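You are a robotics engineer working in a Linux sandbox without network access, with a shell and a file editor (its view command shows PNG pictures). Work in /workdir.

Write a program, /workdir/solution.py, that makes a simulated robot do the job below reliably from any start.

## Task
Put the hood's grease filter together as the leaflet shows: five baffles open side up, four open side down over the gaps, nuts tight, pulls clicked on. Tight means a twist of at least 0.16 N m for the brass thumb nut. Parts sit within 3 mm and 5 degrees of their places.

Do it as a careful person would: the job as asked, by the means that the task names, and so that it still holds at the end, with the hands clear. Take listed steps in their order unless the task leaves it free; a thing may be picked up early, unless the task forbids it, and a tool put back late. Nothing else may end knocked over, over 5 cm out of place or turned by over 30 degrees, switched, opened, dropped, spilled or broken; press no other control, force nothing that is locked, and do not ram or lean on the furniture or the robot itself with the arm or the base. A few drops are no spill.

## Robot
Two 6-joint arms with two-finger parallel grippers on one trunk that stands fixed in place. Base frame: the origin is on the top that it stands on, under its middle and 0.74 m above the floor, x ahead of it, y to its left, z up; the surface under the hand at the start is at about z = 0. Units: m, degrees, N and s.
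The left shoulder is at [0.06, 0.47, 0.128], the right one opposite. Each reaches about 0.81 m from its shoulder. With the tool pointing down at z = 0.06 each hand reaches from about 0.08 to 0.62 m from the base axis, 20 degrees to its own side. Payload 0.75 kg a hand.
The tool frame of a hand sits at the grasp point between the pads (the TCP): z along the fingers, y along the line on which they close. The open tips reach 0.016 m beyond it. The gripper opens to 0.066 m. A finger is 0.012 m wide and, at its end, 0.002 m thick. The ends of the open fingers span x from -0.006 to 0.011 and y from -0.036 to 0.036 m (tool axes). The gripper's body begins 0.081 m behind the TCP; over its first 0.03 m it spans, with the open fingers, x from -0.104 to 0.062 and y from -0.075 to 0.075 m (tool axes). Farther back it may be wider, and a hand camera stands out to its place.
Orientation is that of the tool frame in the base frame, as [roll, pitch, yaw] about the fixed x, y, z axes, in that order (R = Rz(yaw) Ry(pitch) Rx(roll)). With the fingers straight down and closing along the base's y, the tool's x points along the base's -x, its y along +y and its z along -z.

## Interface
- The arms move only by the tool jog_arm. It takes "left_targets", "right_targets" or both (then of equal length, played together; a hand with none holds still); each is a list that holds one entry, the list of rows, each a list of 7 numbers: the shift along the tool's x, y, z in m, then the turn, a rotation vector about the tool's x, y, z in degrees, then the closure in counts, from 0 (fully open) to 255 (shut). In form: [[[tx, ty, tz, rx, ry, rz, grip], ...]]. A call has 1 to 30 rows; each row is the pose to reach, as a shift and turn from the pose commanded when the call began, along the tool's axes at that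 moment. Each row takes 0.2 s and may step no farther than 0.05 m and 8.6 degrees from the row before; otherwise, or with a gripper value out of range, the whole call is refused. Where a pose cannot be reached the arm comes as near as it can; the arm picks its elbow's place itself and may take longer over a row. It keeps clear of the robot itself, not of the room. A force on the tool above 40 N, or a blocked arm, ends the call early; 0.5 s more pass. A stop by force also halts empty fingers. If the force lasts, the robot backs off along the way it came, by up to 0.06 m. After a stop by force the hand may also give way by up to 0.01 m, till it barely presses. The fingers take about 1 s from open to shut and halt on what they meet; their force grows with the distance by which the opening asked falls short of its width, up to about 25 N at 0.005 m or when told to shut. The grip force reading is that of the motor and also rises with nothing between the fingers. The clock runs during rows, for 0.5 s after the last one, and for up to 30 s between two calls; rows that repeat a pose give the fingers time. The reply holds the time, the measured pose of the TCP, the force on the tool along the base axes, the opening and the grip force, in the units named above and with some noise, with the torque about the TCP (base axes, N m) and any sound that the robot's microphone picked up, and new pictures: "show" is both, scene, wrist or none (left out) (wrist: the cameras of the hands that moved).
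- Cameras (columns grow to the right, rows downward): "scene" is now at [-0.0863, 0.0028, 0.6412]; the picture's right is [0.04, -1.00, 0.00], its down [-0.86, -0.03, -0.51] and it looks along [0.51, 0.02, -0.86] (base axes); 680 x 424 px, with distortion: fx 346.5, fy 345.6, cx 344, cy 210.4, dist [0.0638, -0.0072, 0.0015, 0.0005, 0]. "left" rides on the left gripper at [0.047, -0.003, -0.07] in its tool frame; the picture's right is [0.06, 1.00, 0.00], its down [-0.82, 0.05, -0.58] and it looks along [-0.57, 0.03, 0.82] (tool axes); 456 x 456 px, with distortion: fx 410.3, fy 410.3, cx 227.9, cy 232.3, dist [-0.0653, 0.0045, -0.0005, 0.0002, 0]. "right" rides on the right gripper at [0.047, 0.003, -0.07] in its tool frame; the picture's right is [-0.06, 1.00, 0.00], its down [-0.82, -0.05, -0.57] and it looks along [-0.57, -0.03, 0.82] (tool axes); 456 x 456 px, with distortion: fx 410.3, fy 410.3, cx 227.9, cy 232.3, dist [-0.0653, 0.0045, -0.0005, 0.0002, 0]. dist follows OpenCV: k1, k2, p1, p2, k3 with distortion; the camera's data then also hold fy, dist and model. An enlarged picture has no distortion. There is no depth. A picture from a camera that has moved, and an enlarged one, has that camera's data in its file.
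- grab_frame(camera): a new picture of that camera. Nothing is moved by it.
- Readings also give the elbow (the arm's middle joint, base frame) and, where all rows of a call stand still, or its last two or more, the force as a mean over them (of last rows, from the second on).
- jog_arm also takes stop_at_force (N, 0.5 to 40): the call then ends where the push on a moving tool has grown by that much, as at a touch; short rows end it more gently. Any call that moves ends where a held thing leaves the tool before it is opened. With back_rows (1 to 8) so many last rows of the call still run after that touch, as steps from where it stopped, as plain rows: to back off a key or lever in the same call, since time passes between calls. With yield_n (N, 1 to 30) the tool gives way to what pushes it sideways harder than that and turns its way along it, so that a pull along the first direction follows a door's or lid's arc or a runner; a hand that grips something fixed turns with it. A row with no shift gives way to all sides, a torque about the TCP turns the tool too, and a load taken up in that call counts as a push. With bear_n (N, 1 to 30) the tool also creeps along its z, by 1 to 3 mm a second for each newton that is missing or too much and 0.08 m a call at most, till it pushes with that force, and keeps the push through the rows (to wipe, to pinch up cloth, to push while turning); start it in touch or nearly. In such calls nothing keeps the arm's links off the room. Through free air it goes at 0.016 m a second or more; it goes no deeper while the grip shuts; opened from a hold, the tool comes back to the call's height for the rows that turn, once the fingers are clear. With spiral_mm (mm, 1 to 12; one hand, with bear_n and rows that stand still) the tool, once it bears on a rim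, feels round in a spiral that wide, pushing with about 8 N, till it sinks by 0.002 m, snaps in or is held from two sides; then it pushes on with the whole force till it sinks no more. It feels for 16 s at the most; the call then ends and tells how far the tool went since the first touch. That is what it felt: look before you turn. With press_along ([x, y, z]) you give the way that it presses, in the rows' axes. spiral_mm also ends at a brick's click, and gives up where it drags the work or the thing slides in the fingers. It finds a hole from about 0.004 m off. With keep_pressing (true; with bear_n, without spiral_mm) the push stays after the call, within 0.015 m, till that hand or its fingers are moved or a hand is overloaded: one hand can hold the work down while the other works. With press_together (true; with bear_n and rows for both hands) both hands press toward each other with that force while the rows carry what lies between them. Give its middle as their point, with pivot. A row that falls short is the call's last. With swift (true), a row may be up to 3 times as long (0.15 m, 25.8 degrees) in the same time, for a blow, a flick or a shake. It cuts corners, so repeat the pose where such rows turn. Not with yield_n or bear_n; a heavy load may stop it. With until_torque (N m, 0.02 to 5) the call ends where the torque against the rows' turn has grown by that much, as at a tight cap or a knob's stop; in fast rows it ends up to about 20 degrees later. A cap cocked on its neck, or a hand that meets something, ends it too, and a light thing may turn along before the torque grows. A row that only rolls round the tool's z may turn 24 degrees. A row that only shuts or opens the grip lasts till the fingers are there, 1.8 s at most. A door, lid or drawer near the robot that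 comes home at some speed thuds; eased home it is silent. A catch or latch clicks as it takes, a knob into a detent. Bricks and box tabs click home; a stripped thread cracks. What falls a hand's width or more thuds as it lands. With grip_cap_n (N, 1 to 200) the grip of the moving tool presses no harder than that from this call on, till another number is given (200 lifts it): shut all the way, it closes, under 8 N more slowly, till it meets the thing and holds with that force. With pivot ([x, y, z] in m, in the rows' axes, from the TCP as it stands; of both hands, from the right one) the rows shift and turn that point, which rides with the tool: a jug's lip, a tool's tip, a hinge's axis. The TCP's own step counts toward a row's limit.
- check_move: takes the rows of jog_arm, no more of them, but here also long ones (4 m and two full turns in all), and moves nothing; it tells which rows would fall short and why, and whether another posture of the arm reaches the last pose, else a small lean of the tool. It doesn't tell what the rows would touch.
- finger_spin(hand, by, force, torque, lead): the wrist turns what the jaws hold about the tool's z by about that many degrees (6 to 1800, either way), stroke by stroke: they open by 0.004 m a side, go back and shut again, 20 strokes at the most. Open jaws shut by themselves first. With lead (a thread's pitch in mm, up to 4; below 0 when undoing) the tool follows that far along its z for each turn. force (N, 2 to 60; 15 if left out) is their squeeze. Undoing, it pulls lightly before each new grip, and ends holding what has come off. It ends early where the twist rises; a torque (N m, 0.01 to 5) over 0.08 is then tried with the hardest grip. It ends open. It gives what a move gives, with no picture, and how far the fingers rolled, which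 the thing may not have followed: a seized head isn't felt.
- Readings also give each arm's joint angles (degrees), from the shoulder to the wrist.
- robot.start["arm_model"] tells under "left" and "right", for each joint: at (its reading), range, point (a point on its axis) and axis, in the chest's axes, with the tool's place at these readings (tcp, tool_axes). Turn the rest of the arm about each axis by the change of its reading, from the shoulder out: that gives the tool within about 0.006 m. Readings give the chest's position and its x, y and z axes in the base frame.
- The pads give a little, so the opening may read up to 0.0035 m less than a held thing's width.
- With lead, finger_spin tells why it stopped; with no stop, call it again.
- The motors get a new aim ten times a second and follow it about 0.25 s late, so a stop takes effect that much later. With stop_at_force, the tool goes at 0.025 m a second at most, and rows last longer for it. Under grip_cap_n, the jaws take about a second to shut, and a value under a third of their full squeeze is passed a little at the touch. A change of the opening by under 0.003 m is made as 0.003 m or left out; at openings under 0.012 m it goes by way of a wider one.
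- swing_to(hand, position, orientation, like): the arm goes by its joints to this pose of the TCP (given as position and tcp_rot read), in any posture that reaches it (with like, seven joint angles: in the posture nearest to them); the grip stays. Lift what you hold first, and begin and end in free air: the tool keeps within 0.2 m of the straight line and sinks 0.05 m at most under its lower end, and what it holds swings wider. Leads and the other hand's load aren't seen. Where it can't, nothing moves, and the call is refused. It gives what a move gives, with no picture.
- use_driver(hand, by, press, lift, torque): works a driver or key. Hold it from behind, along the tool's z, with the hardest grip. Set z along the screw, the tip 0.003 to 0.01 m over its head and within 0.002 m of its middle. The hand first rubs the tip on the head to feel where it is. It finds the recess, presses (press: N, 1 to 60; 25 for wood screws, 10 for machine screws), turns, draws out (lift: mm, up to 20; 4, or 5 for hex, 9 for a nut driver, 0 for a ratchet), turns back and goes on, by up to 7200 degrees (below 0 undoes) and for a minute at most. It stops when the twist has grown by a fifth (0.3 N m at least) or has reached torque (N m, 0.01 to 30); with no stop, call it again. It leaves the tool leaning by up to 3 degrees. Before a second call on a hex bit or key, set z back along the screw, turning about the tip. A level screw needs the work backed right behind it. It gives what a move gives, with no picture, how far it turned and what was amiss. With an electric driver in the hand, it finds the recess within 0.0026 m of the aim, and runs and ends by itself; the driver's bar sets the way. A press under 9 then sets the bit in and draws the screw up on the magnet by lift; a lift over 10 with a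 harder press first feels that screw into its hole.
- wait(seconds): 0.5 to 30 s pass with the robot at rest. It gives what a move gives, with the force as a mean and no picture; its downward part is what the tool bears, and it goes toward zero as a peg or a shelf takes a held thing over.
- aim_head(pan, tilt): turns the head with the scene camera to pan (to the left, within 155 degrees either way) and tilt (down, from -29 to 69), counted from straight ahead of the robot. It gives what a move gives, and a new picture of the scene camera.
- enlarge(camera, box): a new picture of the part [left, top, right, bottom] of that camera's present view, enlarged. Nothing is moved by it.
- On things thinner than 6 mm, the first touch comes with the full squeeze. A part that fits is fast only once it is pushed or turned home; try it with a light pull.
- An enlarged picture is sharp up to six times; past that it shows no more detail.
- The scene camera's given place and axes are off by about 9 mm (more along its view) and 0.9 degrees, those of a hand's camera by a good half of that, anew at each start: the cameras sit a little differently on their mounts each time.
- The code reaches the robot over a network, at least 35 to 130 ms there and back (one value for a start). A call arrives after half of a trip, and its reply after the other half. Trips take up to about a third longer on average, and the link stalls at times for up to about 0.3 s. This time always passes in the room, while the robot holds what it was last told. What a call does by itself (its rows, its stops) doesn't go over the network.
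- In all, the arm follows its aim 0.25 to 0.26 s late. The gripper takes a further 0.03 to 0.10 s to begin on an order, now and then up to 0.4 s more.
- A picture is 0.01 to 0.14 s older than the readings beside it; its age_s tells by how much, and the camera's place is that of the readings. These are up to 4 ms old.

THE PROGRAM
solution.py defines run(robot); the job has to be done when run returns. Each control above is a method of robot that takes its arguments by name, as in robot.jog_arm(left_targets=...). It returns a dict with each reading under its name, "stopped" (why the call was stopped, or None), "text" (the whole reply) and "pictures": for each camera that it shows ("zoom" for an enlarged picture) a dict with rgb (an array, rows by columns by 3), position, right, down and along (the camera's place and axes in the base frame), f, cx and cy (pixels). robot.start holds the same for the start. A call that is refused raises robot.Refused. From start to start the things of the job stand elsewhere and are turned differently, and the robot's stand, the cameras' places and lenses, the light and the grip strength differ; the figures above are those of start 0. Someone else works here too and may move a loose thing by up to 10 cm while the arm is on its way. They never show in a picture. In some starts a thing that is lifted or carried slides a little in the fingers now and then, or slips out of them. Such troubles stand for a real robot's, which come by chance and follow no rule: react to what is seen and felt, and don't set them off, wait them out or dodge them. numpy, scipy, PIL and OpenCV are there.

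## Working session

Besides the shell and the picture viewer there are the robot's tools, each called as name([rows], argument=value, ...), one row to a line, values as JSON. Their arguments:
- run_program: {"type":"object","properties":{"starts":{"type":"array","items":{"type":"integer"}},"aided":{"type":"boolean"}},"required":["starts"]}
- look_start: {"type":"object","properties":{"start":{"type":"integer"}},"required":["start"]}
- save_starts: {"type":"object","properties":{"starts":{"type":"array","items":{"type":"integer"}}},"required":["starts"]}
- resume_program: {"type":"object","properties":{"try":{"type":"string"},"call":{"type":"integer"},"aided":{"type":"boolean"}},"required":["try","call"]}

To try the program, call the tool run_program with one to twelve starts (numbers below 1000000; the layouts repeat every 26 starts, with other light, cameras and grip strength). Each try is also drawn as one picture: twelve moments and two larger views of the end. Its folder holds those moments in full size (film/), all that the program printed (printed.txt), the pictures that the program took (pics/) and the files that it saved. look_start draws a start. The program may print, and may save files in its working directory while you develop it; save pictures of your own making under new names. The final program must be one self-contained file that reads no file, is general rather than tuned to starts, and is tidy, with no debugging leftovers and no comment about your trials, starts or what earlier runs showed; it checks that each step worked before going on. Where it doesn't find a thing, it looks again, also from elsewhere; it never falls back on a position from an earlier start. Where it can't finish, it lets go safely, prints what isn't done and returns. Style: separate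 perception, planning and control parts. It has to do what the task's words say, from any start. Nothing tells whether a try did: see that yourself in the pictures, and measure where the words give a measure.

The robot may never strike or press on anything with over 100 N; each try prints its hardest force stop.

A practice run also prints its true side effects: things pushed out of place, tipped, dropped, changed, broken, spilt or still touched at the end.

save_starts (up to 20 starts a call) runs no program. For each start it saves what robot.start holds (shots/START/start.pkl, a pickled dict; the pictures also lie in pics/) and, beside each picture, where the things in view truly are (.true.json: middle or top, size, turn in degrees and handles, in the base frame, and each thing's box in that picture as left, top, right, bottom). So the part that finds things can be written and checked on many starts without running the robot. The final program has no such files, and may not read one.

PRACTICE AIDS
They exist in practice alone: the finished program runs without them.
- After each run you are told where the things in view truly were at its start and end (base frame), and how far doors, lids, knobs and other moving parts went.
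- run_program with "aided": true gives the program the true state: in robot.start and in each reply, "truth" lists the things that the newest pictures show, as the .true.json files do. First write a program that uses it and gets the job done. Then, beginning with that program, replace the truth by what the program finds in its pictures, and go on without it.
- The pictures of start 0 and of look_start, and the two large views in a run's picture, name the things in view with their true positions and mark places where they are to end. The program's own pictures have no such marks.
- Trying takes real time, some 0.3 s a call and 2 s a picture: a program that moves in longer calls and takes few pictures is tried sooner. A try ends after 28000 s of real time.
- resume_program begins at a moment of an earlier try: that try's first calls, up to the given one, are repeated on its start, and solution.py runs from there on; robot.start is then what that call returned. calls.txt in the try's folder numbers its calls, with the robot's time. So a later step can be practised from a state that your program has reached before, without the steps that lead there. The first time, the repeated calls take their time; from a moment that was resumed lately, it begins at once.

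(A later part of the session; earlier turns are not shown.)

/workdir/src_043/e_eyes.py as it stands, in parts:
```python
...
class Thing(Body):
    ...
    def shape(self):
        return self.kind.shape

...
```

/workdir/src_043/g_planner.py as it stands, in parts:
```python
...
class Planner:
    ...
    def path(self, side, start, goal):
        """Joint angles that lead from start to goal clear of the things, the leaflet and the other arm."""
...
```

```bash
cd /workdir/runs/043_start283; python3 - <<'E'
import cv2,numpy as np
ims=[cv2.resize(cv2.imread(f'pics/{n}.png'),(440,440)) for n in ('881_right','883_right','893_right','895_right')]
a=np.hstack(ims)
z=[cv2.imread(f'pics/{n}.png') for n in ('889_scene','890_zoom','891_zoom')]
z=[cv2.resize(i,(int(i.shape[1]*380/i.shape[0]),380)) for i in z]
b=np.hstack(z); 
W=max(a.shape[1],b.shape[1])
pad=lambda i:np.pad(i,((0,0),(0,W-i.shape[1]),(0,0)))
cv2.imwrite('/workdir/a.png',np.vstack([pad(a),pad(b)]))
E
cat /workdir/src/g_planner.py
```

```text
# ======================================================================================
# Planning
# ======================================================================================

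OTHER = dict(zip(SIDES, SIDES[::-1]))
HOPELESS = 1000.0
WIDE_PLAY, NARROW_PLAY = 14 * MM, 8 * MM


class Setback(Exception):
    """A step didn't work out. The job goes on from what is seen afterwards."""


class Shortfall(Setback):
    """The robot didn't let an arm go all the way."""


Manner = collections.namedtuple("Manner", "slant lift play cost")
Pick = collections.namedtuple("Pick", "seat thing side tool place play")

PLACING = [Manner(0, 0, NARROW_PLAY, 0)]
PICKING = [Manner(slant * DEG, 0, WIDE_PLAY, abs(slant / 9) ** 3) for slant in (0, -7, 7, -14, 14)]
CRAMPED = [Manner(wide.slant, lift * MM, NARROW_PLAY, wide.cost + 5 + lift + 10 * (lift > 3))
           for wide in PICKING for lift in (0, 3, 6)]


class Holds:
    """For one arm and a part at one pose, the cheapest way to hold it with each of some grips.

    `cost` is per grip. `tool` is the tool's pose for it, `place` the one of the part's equivalent poses that goes
    with it, and `play` tells how much wider than the part the fingers open. A part that is picked up may be taken
    at a slant, since it turns as the fingers shut, and where room is short with less play or higher up.
    """

    def __init__(self, hand, kind, place, grips, relief, manners=PLACING, most_tilt=40 * DEG):
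        places = place @ kind.symmetries
        changes = np.array([about(PINCH, turn(X, manner.slant)) @ shift(z=-manner.lift) for manner in manners])
        _, _, plays, extras = np.array(manners).T
        tools = places[:, None] @ grips[:, None, None] @ changes
        tilt = np.arccos(np.clip(-tools[..., 2, 2], -1, 1))
        cost = np.where(tilt <= most_tilt, (tilt / (24 * DEG)) ** 2 + extras, HOPELESS)
        cost[cost < HOPELESS] += self._strain(hand, tools[cost < HOPELESS])
        for play in set(plays):
            chosen = (cost < HOPELESS) & (plays == play)
            cost[chosen] += hindrance(relief, tools[chosen], kind.width + play)
        rows = np.arange(len(grips))
        spin, manner = np.unravel_index(cost.reshape(len(grips), -1).argmin(axis=1), cost.shape[1:])
        self.tool, self.place, self.play = tools[rows, spin, manner], places[spin], plays[manner]
        self.cost = cost[rows, spin, manner] + (kind.mass * 9.81 * grips[:, 0, 3] / 0.04) ** 2

    @staticmethod
    def _strain(hand, tools):
        """The cost of joints near their ends at these poses, above them and on the way in."""
        leeway = np.minimum(hand.leeway(tools), hand.leeway(shift(z=0.03) @ tools))
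        leeway[:, 2] += 3 * DEG * (leeway[:, 2] > 0)
        leeway = np.minimum(leeway.min(axis=1), np.delete(hand.leeway(tools @ shift(z=-0.06)), 2, axis=1).min(axis=1))
        joints = hand.joints_for(tools)
        stretch = 0.5 * ((40 * DEG - joints[:, 2]) / (24 * DEG)).clip(0) ** 2
        cost = 0.6 * (1 - leeway / (6 * DEG)).clip(0) + 0.03 * np.abs(joints[:, 5]) + stretch
        for k in np.flatnonzero((joints[:, 2] > 122 * DEG) & (leeway > 0)):
            cost[k] += crowding(hand.linkage, joints[k])
        return np.where(leeway > 0, cost, HOPELESS)


def crowding(linkage, joints):
    """The cost of a folded arm with the hand near its own base, which the robot doesn't let it come close to."""
    points = carry(linkage.tool(joints), HAND_CORNERS) - linkage.shoulder
    room = (np.hypot(points[:, 0], points[:, 1]) + (points[:, 2] - 0.05).clip(0)).min()
    return 0.3 * max(0.0, 120 - room / MM) + 0.5 * max(0.0, joints[2] / DEG - 143)


def hindrance(relief, tools, opening):
    """The cost of coming close to other things with the hand at each of these poses."""
    probes = hand_probes(round(opening / MM))
    points = carry(tools, probes) - np.outer(probes[:, 2] < -45 * MM, Z * 8 * MM)
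    tight, roomy = relief.headroom(points), relief.headroom(points, roomy=True)
    return np.where(tight > -2.5 * MM, 0.5 * (0.5 - tight / MM).clip(0) + 1.0 * (roomy < -2.5 * MM), HOPELESS)


def can_share(kind, grips, others):
    """Whether two hands can hold a part together, for each grip, each other grip and each of the part's symmetries.

    They come from opposite sides with the fingers apart, or at more than a right angle with the fingers crossed.
    """
    first, second = grips[:, None, None], (kind.symmetries @ others[:, None])[None]
    facing, along = ((first[..., :3, k] * second[..., :3, k]).sum(axis=-1) for k in (2, 1))
    apart = np.linalg.norm(carry(first, [PINCH]) - carry(second, [PINCH]), axis=-1)[..., 0]
    return ((facing < -0.45) & (apart > 28 * MM)) | ((facing < -0.1) & (np.abs(along) < 0.15))


class Ways:
    """The costs of getting a part of one kind to a seat: directly, from hand to hand, or set down in between."""

    HANDOVER, RELAY = 4.0, 3.0

    def __init__(self, bench, kind, grips):
        self.bench, self.kind, self.grips, self.relief = bench, kind, grips, bench.relief()
        self.sharing = np.where(can_share(kind, grips, grips).any(axis=2), self.HANDOVER, HOPELESS)
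        if kind.is_round:
            facing = np.outer(grips[:, 2, 2], grips[:, 2, 2])
            self.sharing += 5 + 3 * facing + 12 * (facing > -0.45)
        self.sites = self._free_sites()
        self.spots = [(self.holds(place, self.relief), self.holds(place, self.relief, manners=PICKING))
                      for place in self.places(kind.lays)]

    def places(self, lays):
        """The poses in which the part lies in these ways on each of the free sites."""
        return [self.kind.resting(lay, *site[:3, 3], heading(site)) for site in self.sites for lay in lays]

    def holds(self, place, relief, **options):
        return {side: Holds(hand, self.kind, place, self.grips, relief, **options)
                for side, hand in self.bench.hands.items()}

    def _free_sites(self):
        """Level, empty spots for the part: some between the arms, and some before each of them."""
        kind, chosen = self.kind, []
        half = np.abs(kind.shape.corners[:, :2]).max(axis=0) + np.array([12, 26 if kind is EDGEWISE else 12]) * MM
        footprint = box(np.linspace(-1, 1, math.ceil(half[0] / (4 * MM))), np.linspace(-1, 1, 7), (0,)) * [*half, 0]
        yaws = [0] if kind.is_round else [0, math.pi / 2]
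        places = np.array([flat(x, y, 0, yaw) for x in np.arange(0.11, 0.46, 0.012)
                           for y in np.arange(-0.42, 0.42, 0.012) for yaw in yaws])
        heights = self.relief.under(carry(places, footprint))
        places[:, 2, 3] = heights.max(axis=1)
        free = (np.ptp(heights, axis=1) < MM) & (places[:, 2, 3] < 11 * MM)
        free &= (np.abs(carry(inv(self.bench.frame.pose()), places[:, :3, 3])[:, :2]) > 0.14).any(axis=1)
        places = places[free]
        for anchor in [(0.22, 0.0)] * (6 if kind.is_round else 2) + [(0.3, 0.27), (0.3, -0.27)]:
            if len(places):
                chosen.append(places[np.linalg.norm(places[:, :2, 3] - anchor, axis=1).argmin()])
                places = places[np.linalg.norm(places[:, :2, 3] - chosen[-1][:2, 3], axis=1) > 0.03]
        return chosen

    def _unseen(self, hand):
        """The cost of grips with which the hand's camera sees neither end of the part."""
        ends = carry(np.linalg.inv(self.grips @ hand.camera.nominal), self.kind.ends)
        return 2.0 * ~(np.abs(ends[..., 1]) < 0.5 * ends[..., 2]).any(axis=1)

    def cheapest(self, seat):
        """For each side and grip, what it costs to go on to a seat, or for a baffle on its side to be put down."""
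        if self.kind is EDGEWISE:
            return [np.min([puts[side].cost for puts, _ in self.spots], axis=0, initial=HOPELESS) for side in SIDES]
        options, _ = self.to(seat)
        return [options[side].min(axis=0) for side in SIDES]

    def to(self, seat):
        """For each side and grip, what it costs to go on directly, by the other hand, and by way of each spot."""
        at_seat = self.holds(self.bench.frame.pose() @ seat.above(0), self.relief, most_tilt=32 * DEG)
        direct = {side: 1.5 * at_seat[side].cost + self._unseen(hand) for side, hand in self.bench.hands.items()}
        best = direct
        for _ in range(3):
            onward = [self.RELAY + min((picks[side].cost + best[side]).min() for side in SIDES)
                      for _, picks in self.spots]
            options = {side: np.array([direct[side], (self.sharing + best[OTHER[side]]).min(axis=1),
                                       *(puts[side].cost + rest for (puts, _), rest in zip(self.spots, onward))])
                       for side in SIDES}
            best = {side: options[side].min(axis=0) for side in SIDES}
        return options, at_seat


class Planner:
    """Chooses which part goes where, by which hand and way."""

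    EASY_REACH = 0.56

    def __init__(self, bench):
        self.bench, self.hands = bench, bench.hands
        self.random = np.random.default_rng(0)
        self.meeting_poses = np.array([pose(self.random.uniform((0.18, -0.1, 0.16), (0.36, 0.1, 0.28)), rotation)
                                       for rotation in Rotation.random(8000, random_state=0).as_matrix()])

    def _whim(self, thing, count):
        """Random costs that grow with a thing's setbacks, so that what failed isn't simply repeated."""
        return self.random.random(count) * thing.setbacks

    def _on_frame(self, thing):
        points = carry(inv(self.bench.frame.pose()) @ thing.pose(), thing.shape.corners)
        return bool((np.abs(points[:, :2]) < 0.125).all(axis=1).any())

    def next_pick(self, kind, seats, later_seats):
        """The seat to fill next, the part of this kind for it and how to pick that up; or None if there is no way.

        The parts are shared out over the seats of later steps too. One that lies loose on the frame goes first.
        """
        things, wanted = self.bench.loose(kind), seats + [seat for seat in later_seats if seat.kind is kind]
        if not things:
            return None
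        ways = Ways(self.bench, kind, kind.grips)
        onward = np.array([ways.cheapest(seat) for seat in wanted])
        picks = [ways.holds(thing.pose(), self.bench.relief([thing]), manners=PICKING + CRAMPED) for thing in things]
        taking = np.array([[holds[side].cost + self._whim(thing, len(kind.grips)) + thing.setbacks for side in SIDES]
                           for thing, holds in zip(things, picks)])
        total = (taking[:, None] + onward[None]).reshape(len(things), len(wanted), -1)
        cheapest = total.min(axis=2).clip(max=HOPELESS)
        rank = cheapest + 100
        rank[linear_sum_assignment(cheapest + 100 * (np.arange(len(wanted)) >= len(seats)))] -= 100
        rank[list(map(self._on_frame, things))] -= 200
        i, j = np.unravel_index(rank[:, :len(seats)].argmin(), (len(things), len(seats)))
        if cheapest[i, j] >= HOPELESS:
            return None
        side, grip = divmod(int(total[i, j].argmin()), len(kind.grips))
        holds = picks[i][SIDES[side]]
        return Pick(wanted[j], things[i], SIDES[side], holds.tool[grip], holds.place[grip], holds.play[grip])

    def next_move(self, side, thing, seat):
        """What to do with a held part: ("seat", its pose there), ("pass", meeting) or ("set down", its pose)."""
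        kind, grip = thing.kind, inv(thing.local())
        ways = Ways(self.bench, kind, np.array([*kind.grips, grip]))
        options, at_seat = ways.to(seat)
        costs = options[side][:, -1]
        costs[2:] = np.minimum(costs[2:], [HOPELESS / 2 + puts[side].cost[-1] for puts, _ in ways.spots])
        for choice in np.argsort(costs):
            if costs[choice] >= HOPELESS:
                break
            if choice == 0:
                return "seat", at_seat[side].place[-1]
            if choice > 1:
                return "set down", ways.spots[choice - 2][0][side].place[-1]
            taking = (ways.sharing[-1] + options[OTHER[side]].min(axis=0))[:-1]
            grips = [kind.grips[k] for k in np.argsort(taking)[:12] if taking[k] < HOPELESS]
            meeting = self._meeting(side, thing, grips)
            if meeting:
                return "pass", meeting
        raise Setback(f"there is no way on with the {kind.name} in the {side} hand")

    def spot(self, side, thing):
        """The pose at which a held part is most easily let go: on the table, or just over it if the fingers need it.

        If it can't be turned to lie properly, it is let go as it hangs under the upright hand.
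        """
        ways = Ways(self.bench, thing.kind, inv(thing.local())[None])
        proper, hanging = thing.kind.lays, [pose(np.zeros(3), turn(Y, math.pi) @ thing.local())]
        for lays, height, most_tilt in (proper, 0, 40), (proper, 5, 50), (hanging, 3, 40), (hanging, 12, 40):
            options = [ways.holds(shift(z=height * MM) @ place, ways.relief, most_tilt=most_tilt * DEG)[side]
                       for place in ways.places(lays)]
            best = min(options, key=lambda holds: holds.cost[0], default=None)
            if best and best.cost[0] < HOPELESS:
                return best.place[0]
        raise Setback(f"there is no place to set the {thing.kind.name} down")

    def _meeting(self, side, thing, grips):
        """For passing a part on: the giver's tool pose, a symmetry of the part and the taker's grip; or None."""
        kind, held, relief = thing.kind, inv(thing.local()), self.bench.relief()
        giver, taker = self.hands[side], self.hands[OTHER[side]]
        probes = hand_probes(round((kind.width + WIDE_PLAY) / MM))
        for grip in grips:
            found = []
            for spin in kind.symmetries[can_share(kind, held[None], grip[None])[0, 0]]:
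                between_hands = inv(held) @ spin @ grip
                points = carry(between_hands, probes)
                finger_room = fingers(round(kind.width / MM)).distance(points).min()
                if finger_room < 2.5 * MM or GRIPPER.distance(points).min() < 12.5 * MM:
                    continue
                giving, taking = self.meeting_poses, self.meeting_poses @ between_hands
                leeway = np.min([hand.leeway(tools @ shift(z=-back)).min(axis=1) for back in (0, 0.08)
                                 for hand, tools in ((giver, giving), (taker, taking))], axis=0)
                effort = sum(np.abs(hand.joints_for(tools)[:, [3, 5]]).sum(axis=1)
                             for hand, tools in ((giver, giving), (taker, taking)))
                cost = 3 * (1 - leeway / (20 * DEG)).clip(0) + 0.25 * effort + 8 * giving[:, 2, 3]
                for k in np.argsort(np.where(leeway > 4 * DEG, cost, np.inf))[:min(40, (leeway > 4 * DEG).sum())]:
                    points = np.vstack([carry(giving[k], probes), carry(taking[k], probes),
                                        carry(giving[k] @ thing.local(), kind.shape.corners)])
                    if relief.headroom(points, roomy=True) > 0.04:
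                        found.append((cost[k], giving[k], spin, grip))
                        break
            if found:
                return min(found, key=lambda option: option[0])[1:]
        return None

    def _longest_reach(self, frame_pose):
        """How far from a shoulder the farthest stud is, for the arms that can turn to it."""
        above_studs = box((-121, 121), (-100, 100), (60,)) * MM
        tools = frame_pose @ np.array([pose(stud, rot(Y * math.pi)) for stud in above_studs])
        return np.min([np.linalg.norm((tools[:, :3, 3] - hand.linkage.shoulder)[:, :2], axis=1)
                       + (hand.leeway(tools)[:, 0] < 2.5 * DEG) for hand in self.hands.values()], axis=0).max()

    def frame_pull(self):
        """How to draw the frame closer, so that all studs are in easy reach: side, grip and shift; or None."""
        start, relief = self.bench.frame.pose(), self.bench.relief([self.bench.frame])
        footprint = box(np.linspace(-0.136, 0.136, 70), np.linspace(-0.144, 0.144, 70), (0,))
        at_start = {side: Holds(hand, FRAMES, start, FRAMES.grips, relief).cost for side, hand in self.hands.items()}
        best, plan = max(self._longest_reach(start), self.EASY_REACH), None
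        for (k, grip), way in itertools.product(enumerate(FRAMES.grips), np.arange(40, 9, -5) * MM):
            direction = unit(start[:3, :3] @ carry(grip, [PINCH])[0] * [1, 1, 0])
            end = pose(direction * way) @ start
            if relief.under(carry(pose(direction * 12 * MM) @ end, footprint)).max() > 0:
                continue
            for side, hand in self.hands.items():
                effort = at_start[side][k] + Holds(hand, FRAMES, end, grip[None], relief).cost[0]
                cost = max(self._longest_reach(end), self.EASY_REACH) + 0.1 * way + MM * effort
                if cost < best:
                    best, plan = cost, (side, grip, direction * way)
        return plan

    def upright_hand(self, point, opening, without):
        """The side that comes down on a point most nearly upright, and the range of roll that is free there."""
        relief, options = self.bench.relief(without), []
        for side, hand in self.hands.items():
            joints = hand.joints_for(hand.upright(point))
            rolls = np.arange(-168, 169, 6) * DEG
            tools = np.array([hand.links(np.r_[joints[:5], roll])[2] for roll in rolls])
            free = (hindrance(relief, tools, opening) < HOPELESS) & (hand.linkage.leeway(joints)[:5].min() > 0)
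            if free.any():
                index = np.flatnonzero(free)
                run = rolls[max(np.split(index, np.flatnonzero(np.diff(index) > 1) + 1), key=len)]
                merit = -tools[0, 2, 2] + 1e-4 * len(run) + 0.01 * min(joints[2], 1.0)
                options.append((merit, side, (run[0], run[-1])))
        if not options:
            raise Setback("neither hand can come down on the place")
        return max(options)[1:]

    def nearest_side(self, point):
        return min(SIDES, key=lambda side: norm(self.hands[side].linkage.shoulder - point))

    def viewpoint(self, side, point, distance, yaws, lean):
        """A tool pose at which the hand's camera looks at a point, or at the nearest place that it can."""
        hand = self.hands[side]
        tools = np.array([turn(Z, yaw) @ turn(Y, math.pi + lean) for yaw in yaws])
        cameras = tools @ hand.camera.nominal
        ideal = point - distance * cameras[:, :3, 2] - cameras[:, :3, 3]
        home = np.array([0.27, 0.6 * hand.linkage.shoulder[1], ideal[0, 2]])
        tools = np.array([pose(at + share * (home - at), tool)
                          for share in np.linspace(0, 1, 30) for at, tool in zip(ideal, tools)])
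        clear = self.bench.relief().headroom(carry(tools, hand_probes(66)), roomy=True) > 0.04
        return tools[np.argmax(clear & (hand.leeway(tools).min(axis=1) > 3 * DEG))]

    def path(self, side, start, goal):
        """Joint angles that lead from start to goal clear of the things, the leaflet and the other arm."""
        hand, other = self.hands[side], self.hands[OTHER[side]]
        relief, probes = self.bench.relief(), hand_probes(round(hand.opening / MM))[::2]
        solids = other.solids(other.joints)
        if held := self.bench.held(side):
            probes = np.vstack([probes, carry(held.local(), held.shape.skin(15 * MM))])
        if held := self.bench.held(other.side):
            solids.append((held.shape, held.pose()))

        def room(joints):
            points = carry(hand.links(joints)[2], probes)
            from_solids = (shape.distance(carry(inv(at), points)).min() for shape, at in solids)
            return min(relief.headroom(points, roomy=True), *from_solids)

        def stretch(a, b):
            count = 2 + int(np.abs((b - a) * [1, 1, 1, 0.5, 0.5, 0.35]).max() / (1.5 * DEG))
            return list(np.linspace(a, b, count)[1:])

        needed = min(25 * MM, room(start) - 2 * MM, room(goal) - 2 * MM)
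        for attempt in range(400):
            scatter = min(attempt, 100) * 0.008 * np.array([0.6, 0.5, 0.7, 1, 1, 2])
            via = (start + goal) / 2 + self.random.normal(size=6) * scatter
            via = via.clip(hand.linkage.lowest, hand.linkage.highest) if attempt else via
            path = stretch(start, via) + stretch(via, goal)
            if all(room(path[k]) >= needed for k in self.random.permutation(len(path))):
                return path
        raise Setback(f"there is no free way for the {side} arm")
```

View /workdir/a.png

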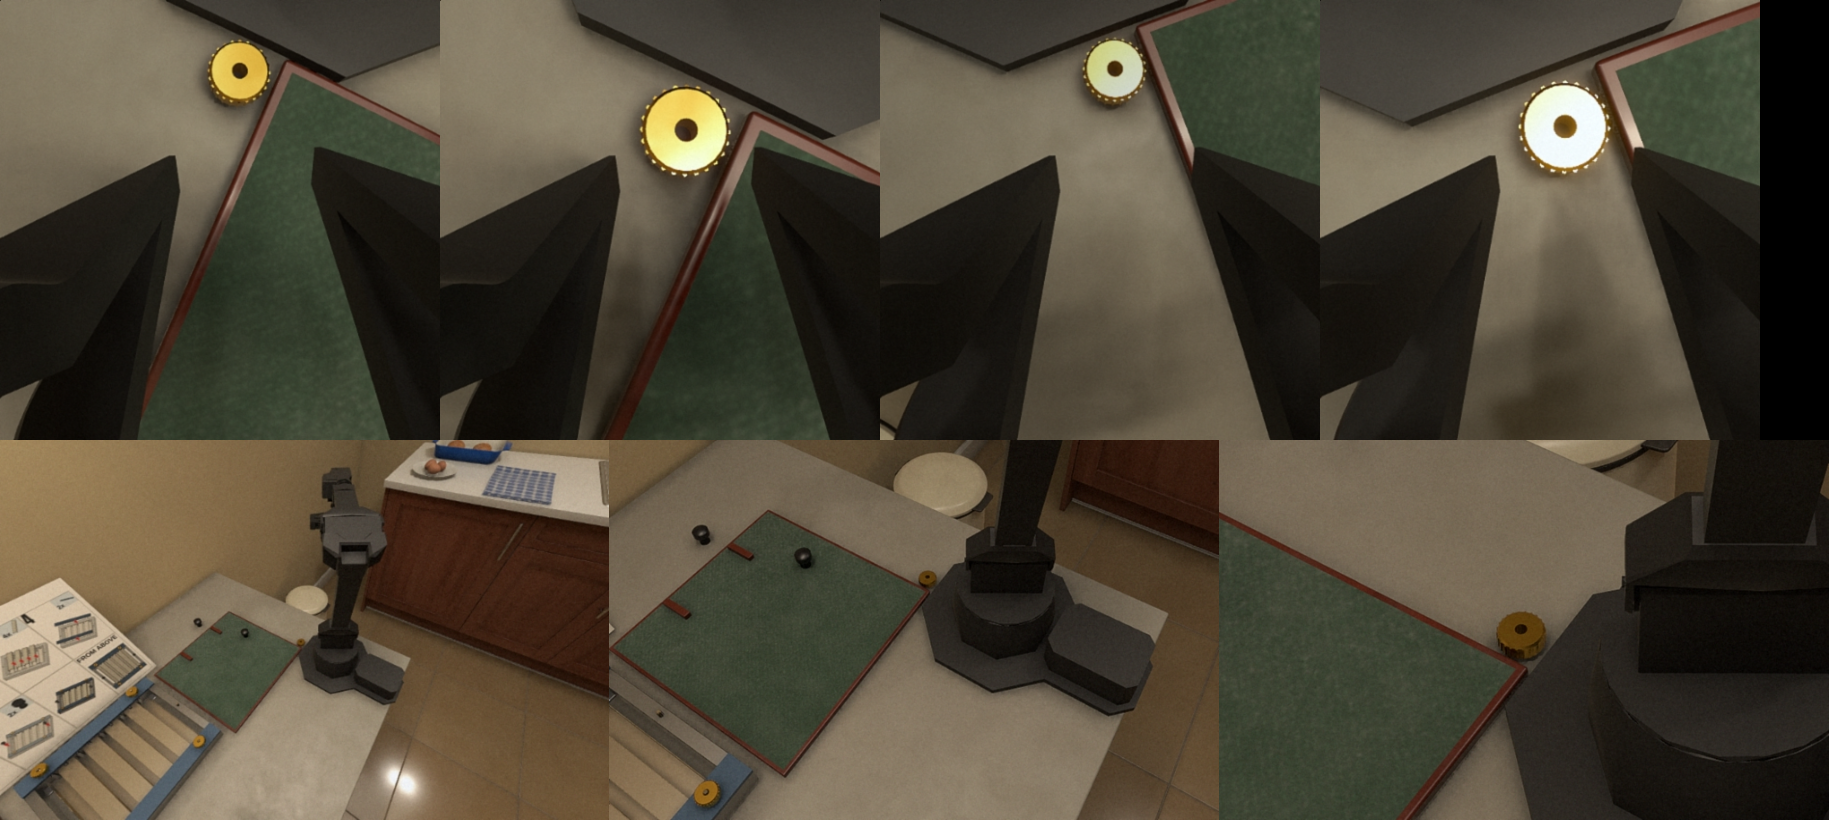

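```bash
cd /workdir/runs/043_start280; python3 - <<'E'
import json,glob,re,os,cv2,numpy as np
fs=sorted(glob.glob('pics/*.json'),key=lambda f:int(os.path.basename(f).split('_')[0]))
sel=[]
for f in fs:
    n=int(os.path.basename(f).split('_')[0])
    d=json.load(open(f))
    if n>800 and 'right' in f and d['position'][1]<-0.2 and d['position'][0]<0.25:
        print(os.path.basename(f),d['position'],d['along']); sel.append(f[:-4]+'png')
ims=[cv2.putText(cv2.resize(cv2.imread(f),(300,300)),os.path.basename(f),(5,20),0,.6,(0,255,255),1) for f in sel[:12]]
while len(ims)%6: ims.append(ims[0]*0)
cv2.imwrite('/workdir/a.png',np.vstack([np.hstack(ims[i:i+6]) for i in range(0,len(ims),6)]))
E
grep -n swing calls.txt | tail -8
```

```text
898_right.json [0.1622, -0.2601, 0.1438] [-0.58, -0.6936, -0.4273]
900_right.json [0.1354, -0.2794, 0.0945] [-0.5594, -0.6951, -0.4515]
912_right.json [0.1575, -0.2624, 0.1475] [-0.5712, -0.7001, -0.4286]
914_right.json [0.1334, -0.2814, 0.0988] [-0.5546, -0.6999, -0.4501]
925_right.json [0.1603, -0.2604, 0.1481] [-0.5747, -0.6921, -0.4368]
927_right.json [0.1349, -0.2788, 0.0981] [-0.5549, -0.6957, -0.4562]
940_right.json [0.086, -0.3161, 0.1921] [0.3211, -0.0052, -0.947]
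942_right.json [0.0697, -0.3336, 0.1353] [0.3066, 0.0058, -0.9518]
956_right.json [0.0925, -0.2966, 0.1894] [0.2257, -0.034, -0.9736]
958_right.json [0.0767, -0.3222, 0.1363] [0.214, -0.0243, -0.9766]
962_right.json [0.0687, -0.3339, 0.1886] [0.2307, -0.0403, -0.9722]
512:512 740.7 s swing_to
598:598 880.9 s swing_to
686:686 1028.0 s swing_to
790:790 1201.5 s swing_to
848:848 1280.5 s swing_to
861:861 1308.2 s swing_to
874:874 1335.8 s swing_to
889:889 1361.1 s swing_to
```

View /workdir/a.png

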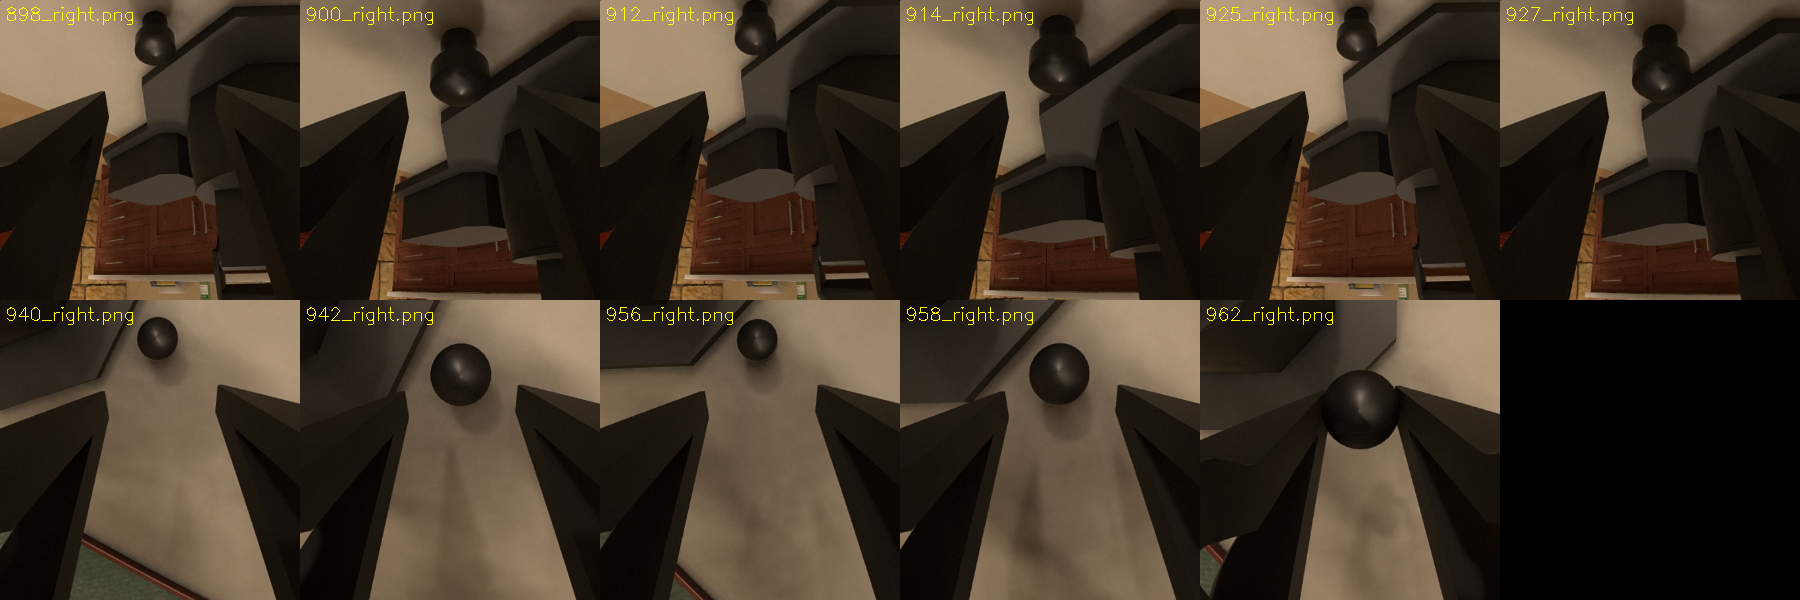

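```bash
cd /workdir; cat src/d_belief.py | sed -n '/^class Hand/,$p'
```

```text
class Hand:
    """Where an arm's tool truly is, given what its motors read: the arm's base, its joints' zeros and its
    camera all sit a little off, and some slack changes with the posture."""

    BASE, CAMERA = spread(5, 0.4), spread((3, 3, 6), 0.35)
    ZEROS, SLACK = np.radians([1.5, 1.5, 1.5, 3.5, 2.5, 3.5]), np.radians([0.07, 0.08, 0.08, 0.15, 0.15, 0.15])

    def __init__(self, belief, side, start):
        self.belief, self.side = belief, side
        shoulder = np.add(start["chest position"], start["arm_model"][side]["point"][1])
        self.linkage = Linkage(shoulder)
        self.base = Body(belief, None, pose(shoulder), self.BASE)
        self.zeros, self.slack = belief.add(self.ZEROS), belief.add(self.SLACK)
        self.camera = Body(belief, self, np.eye(4), self.CAMERA)
        self.unknowns = np.r_[self.base.block, self.zeros, self.slack]
        self.mounts = []
        self.joints = None
        self.read(start)

    def forget(self):
        """Drops all that has been learnt about how the arm and its camera stand."""
        self.belief.fade(self.base.block, 0.0, self.BASE)
        self.belief.fade(self.zeros, 0.0, self.ZEROS)
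        self.belief.fade(self.camera.block, 0.0, self.CAMERA)

    def read(self, reply):
        """Takes over the readings of a reply."""
        angles = Rotation.from_euler("xyz", reply[self.side + "_tcp_rot"], degrees=True)
        self.reading = pose(reply[self.side + "_position"], angles.as_matrix())
        self.opening = reply[self.side + "_gripper_width"]
        self._move_to(self.linkage.solve(self.reading))

    def read_view(self, view):
        """Takes the posture from the pose that came with the hand's picture, which is finer than the reading."""
        self.mounts.append(offset(inv(self.reading) @ view.reported))
        self.camera.nominal = nudge(np.median(self.mounts, axis=0))
        self._move_to(self.linkage.solve(view.reported @ inv(self.camera.nominal)))

    def _move_to(self, joints):
        if self.joints is not None:
            self.belief.fade(self.slack, math.exp(-norm(joints - self.joints) / (40 * DEG)), self.SLACK)
        self.joints = joints

    def _stand(self, state):
        return self.base.pose(state) @ pose(-self.linkage.shoulder)

    def links(self, joints, state=None):
        """True poses of the upper arm, the forearm and the tool at these readings."""
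        state = self.belief.mean if state is None else state
        stand = self._stand(state)
        return [stand @ link for link in self.linkage.links(joints + state[self.zeros] + state[self.slack])]

    def pose(self, state=None):
        return self.links(self.joints, state)[2]

    def solids(self, joints, state=None):
        """The (shape, pose) of the arm's pieces, with the fingers first."""
        upper, fore, tool = self.links(joints, state)
        return [(fingers(round(self.opening / MM)), tool), (GRIPPER, tool), (LINK, fore), (LINK, upper)]

    def joints_for(self, target):
        """The readings at which the tool truly has this pose (or each of a stack), whether or not they are possible."""
        state = self.belief.mean
        joints = self.linkage.solve(inv(self._stand(state)) @ target)
        joints = np.where(joints[..., 2:3] == 0, joints, joints - state[self.zeros] - state[self.slack])
        return wrap(joints)

    def leeway(self, target):
        """How far each joint stays inside its range at this pose, or at each of a stack."""
        return self.linkage.leeway(self.joints_for(target))

    def leaned(self, target, ease=0.0):
        """The pose, leaning about the fingertips towards the shoulder as far as is needed to reach it.

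        It leans by up to `ease` to keep the elbow well bent, since a straight arm is a soft one.
        """
        if self.joints_for(target)[2] > (Linkage.WELL_BENT if ease else Linkage.STRAIGHTEST):
            return target
        axis = unit(np.cross(-target[:3, 2], self.linkage.shoulder - target[:3, 3]))
        tips, angles = carry(target, [PINCH])[0], np.arange(0, 50, 0.25) * DEG
        poses = np.array([about(tips, turn(axis, angle)) @ target for angle in angles])
        least_bend = np.where(angles < ease, Linkage.WELL_BENT, Linkage.STRAIGHTEST)
        return poses[np.argmax(self.joints_for(poses)[:, 2] > least_bend)]

    def upright(self, point, roll=0.0):
        """The tool's pose with the fingertips round a point, as upright as can be, at this reading of its roll."""
        tool = self.leaned(pose(point + FINGER_TIP * Z, turn(Y, math.pi)), 5 * DEG)
        tool = self.links(np.r_[self.joints_for(tool)[:5], roll])[2]
        return pose(point - FINGER_TIP * tool[:3, 2], tool)
```

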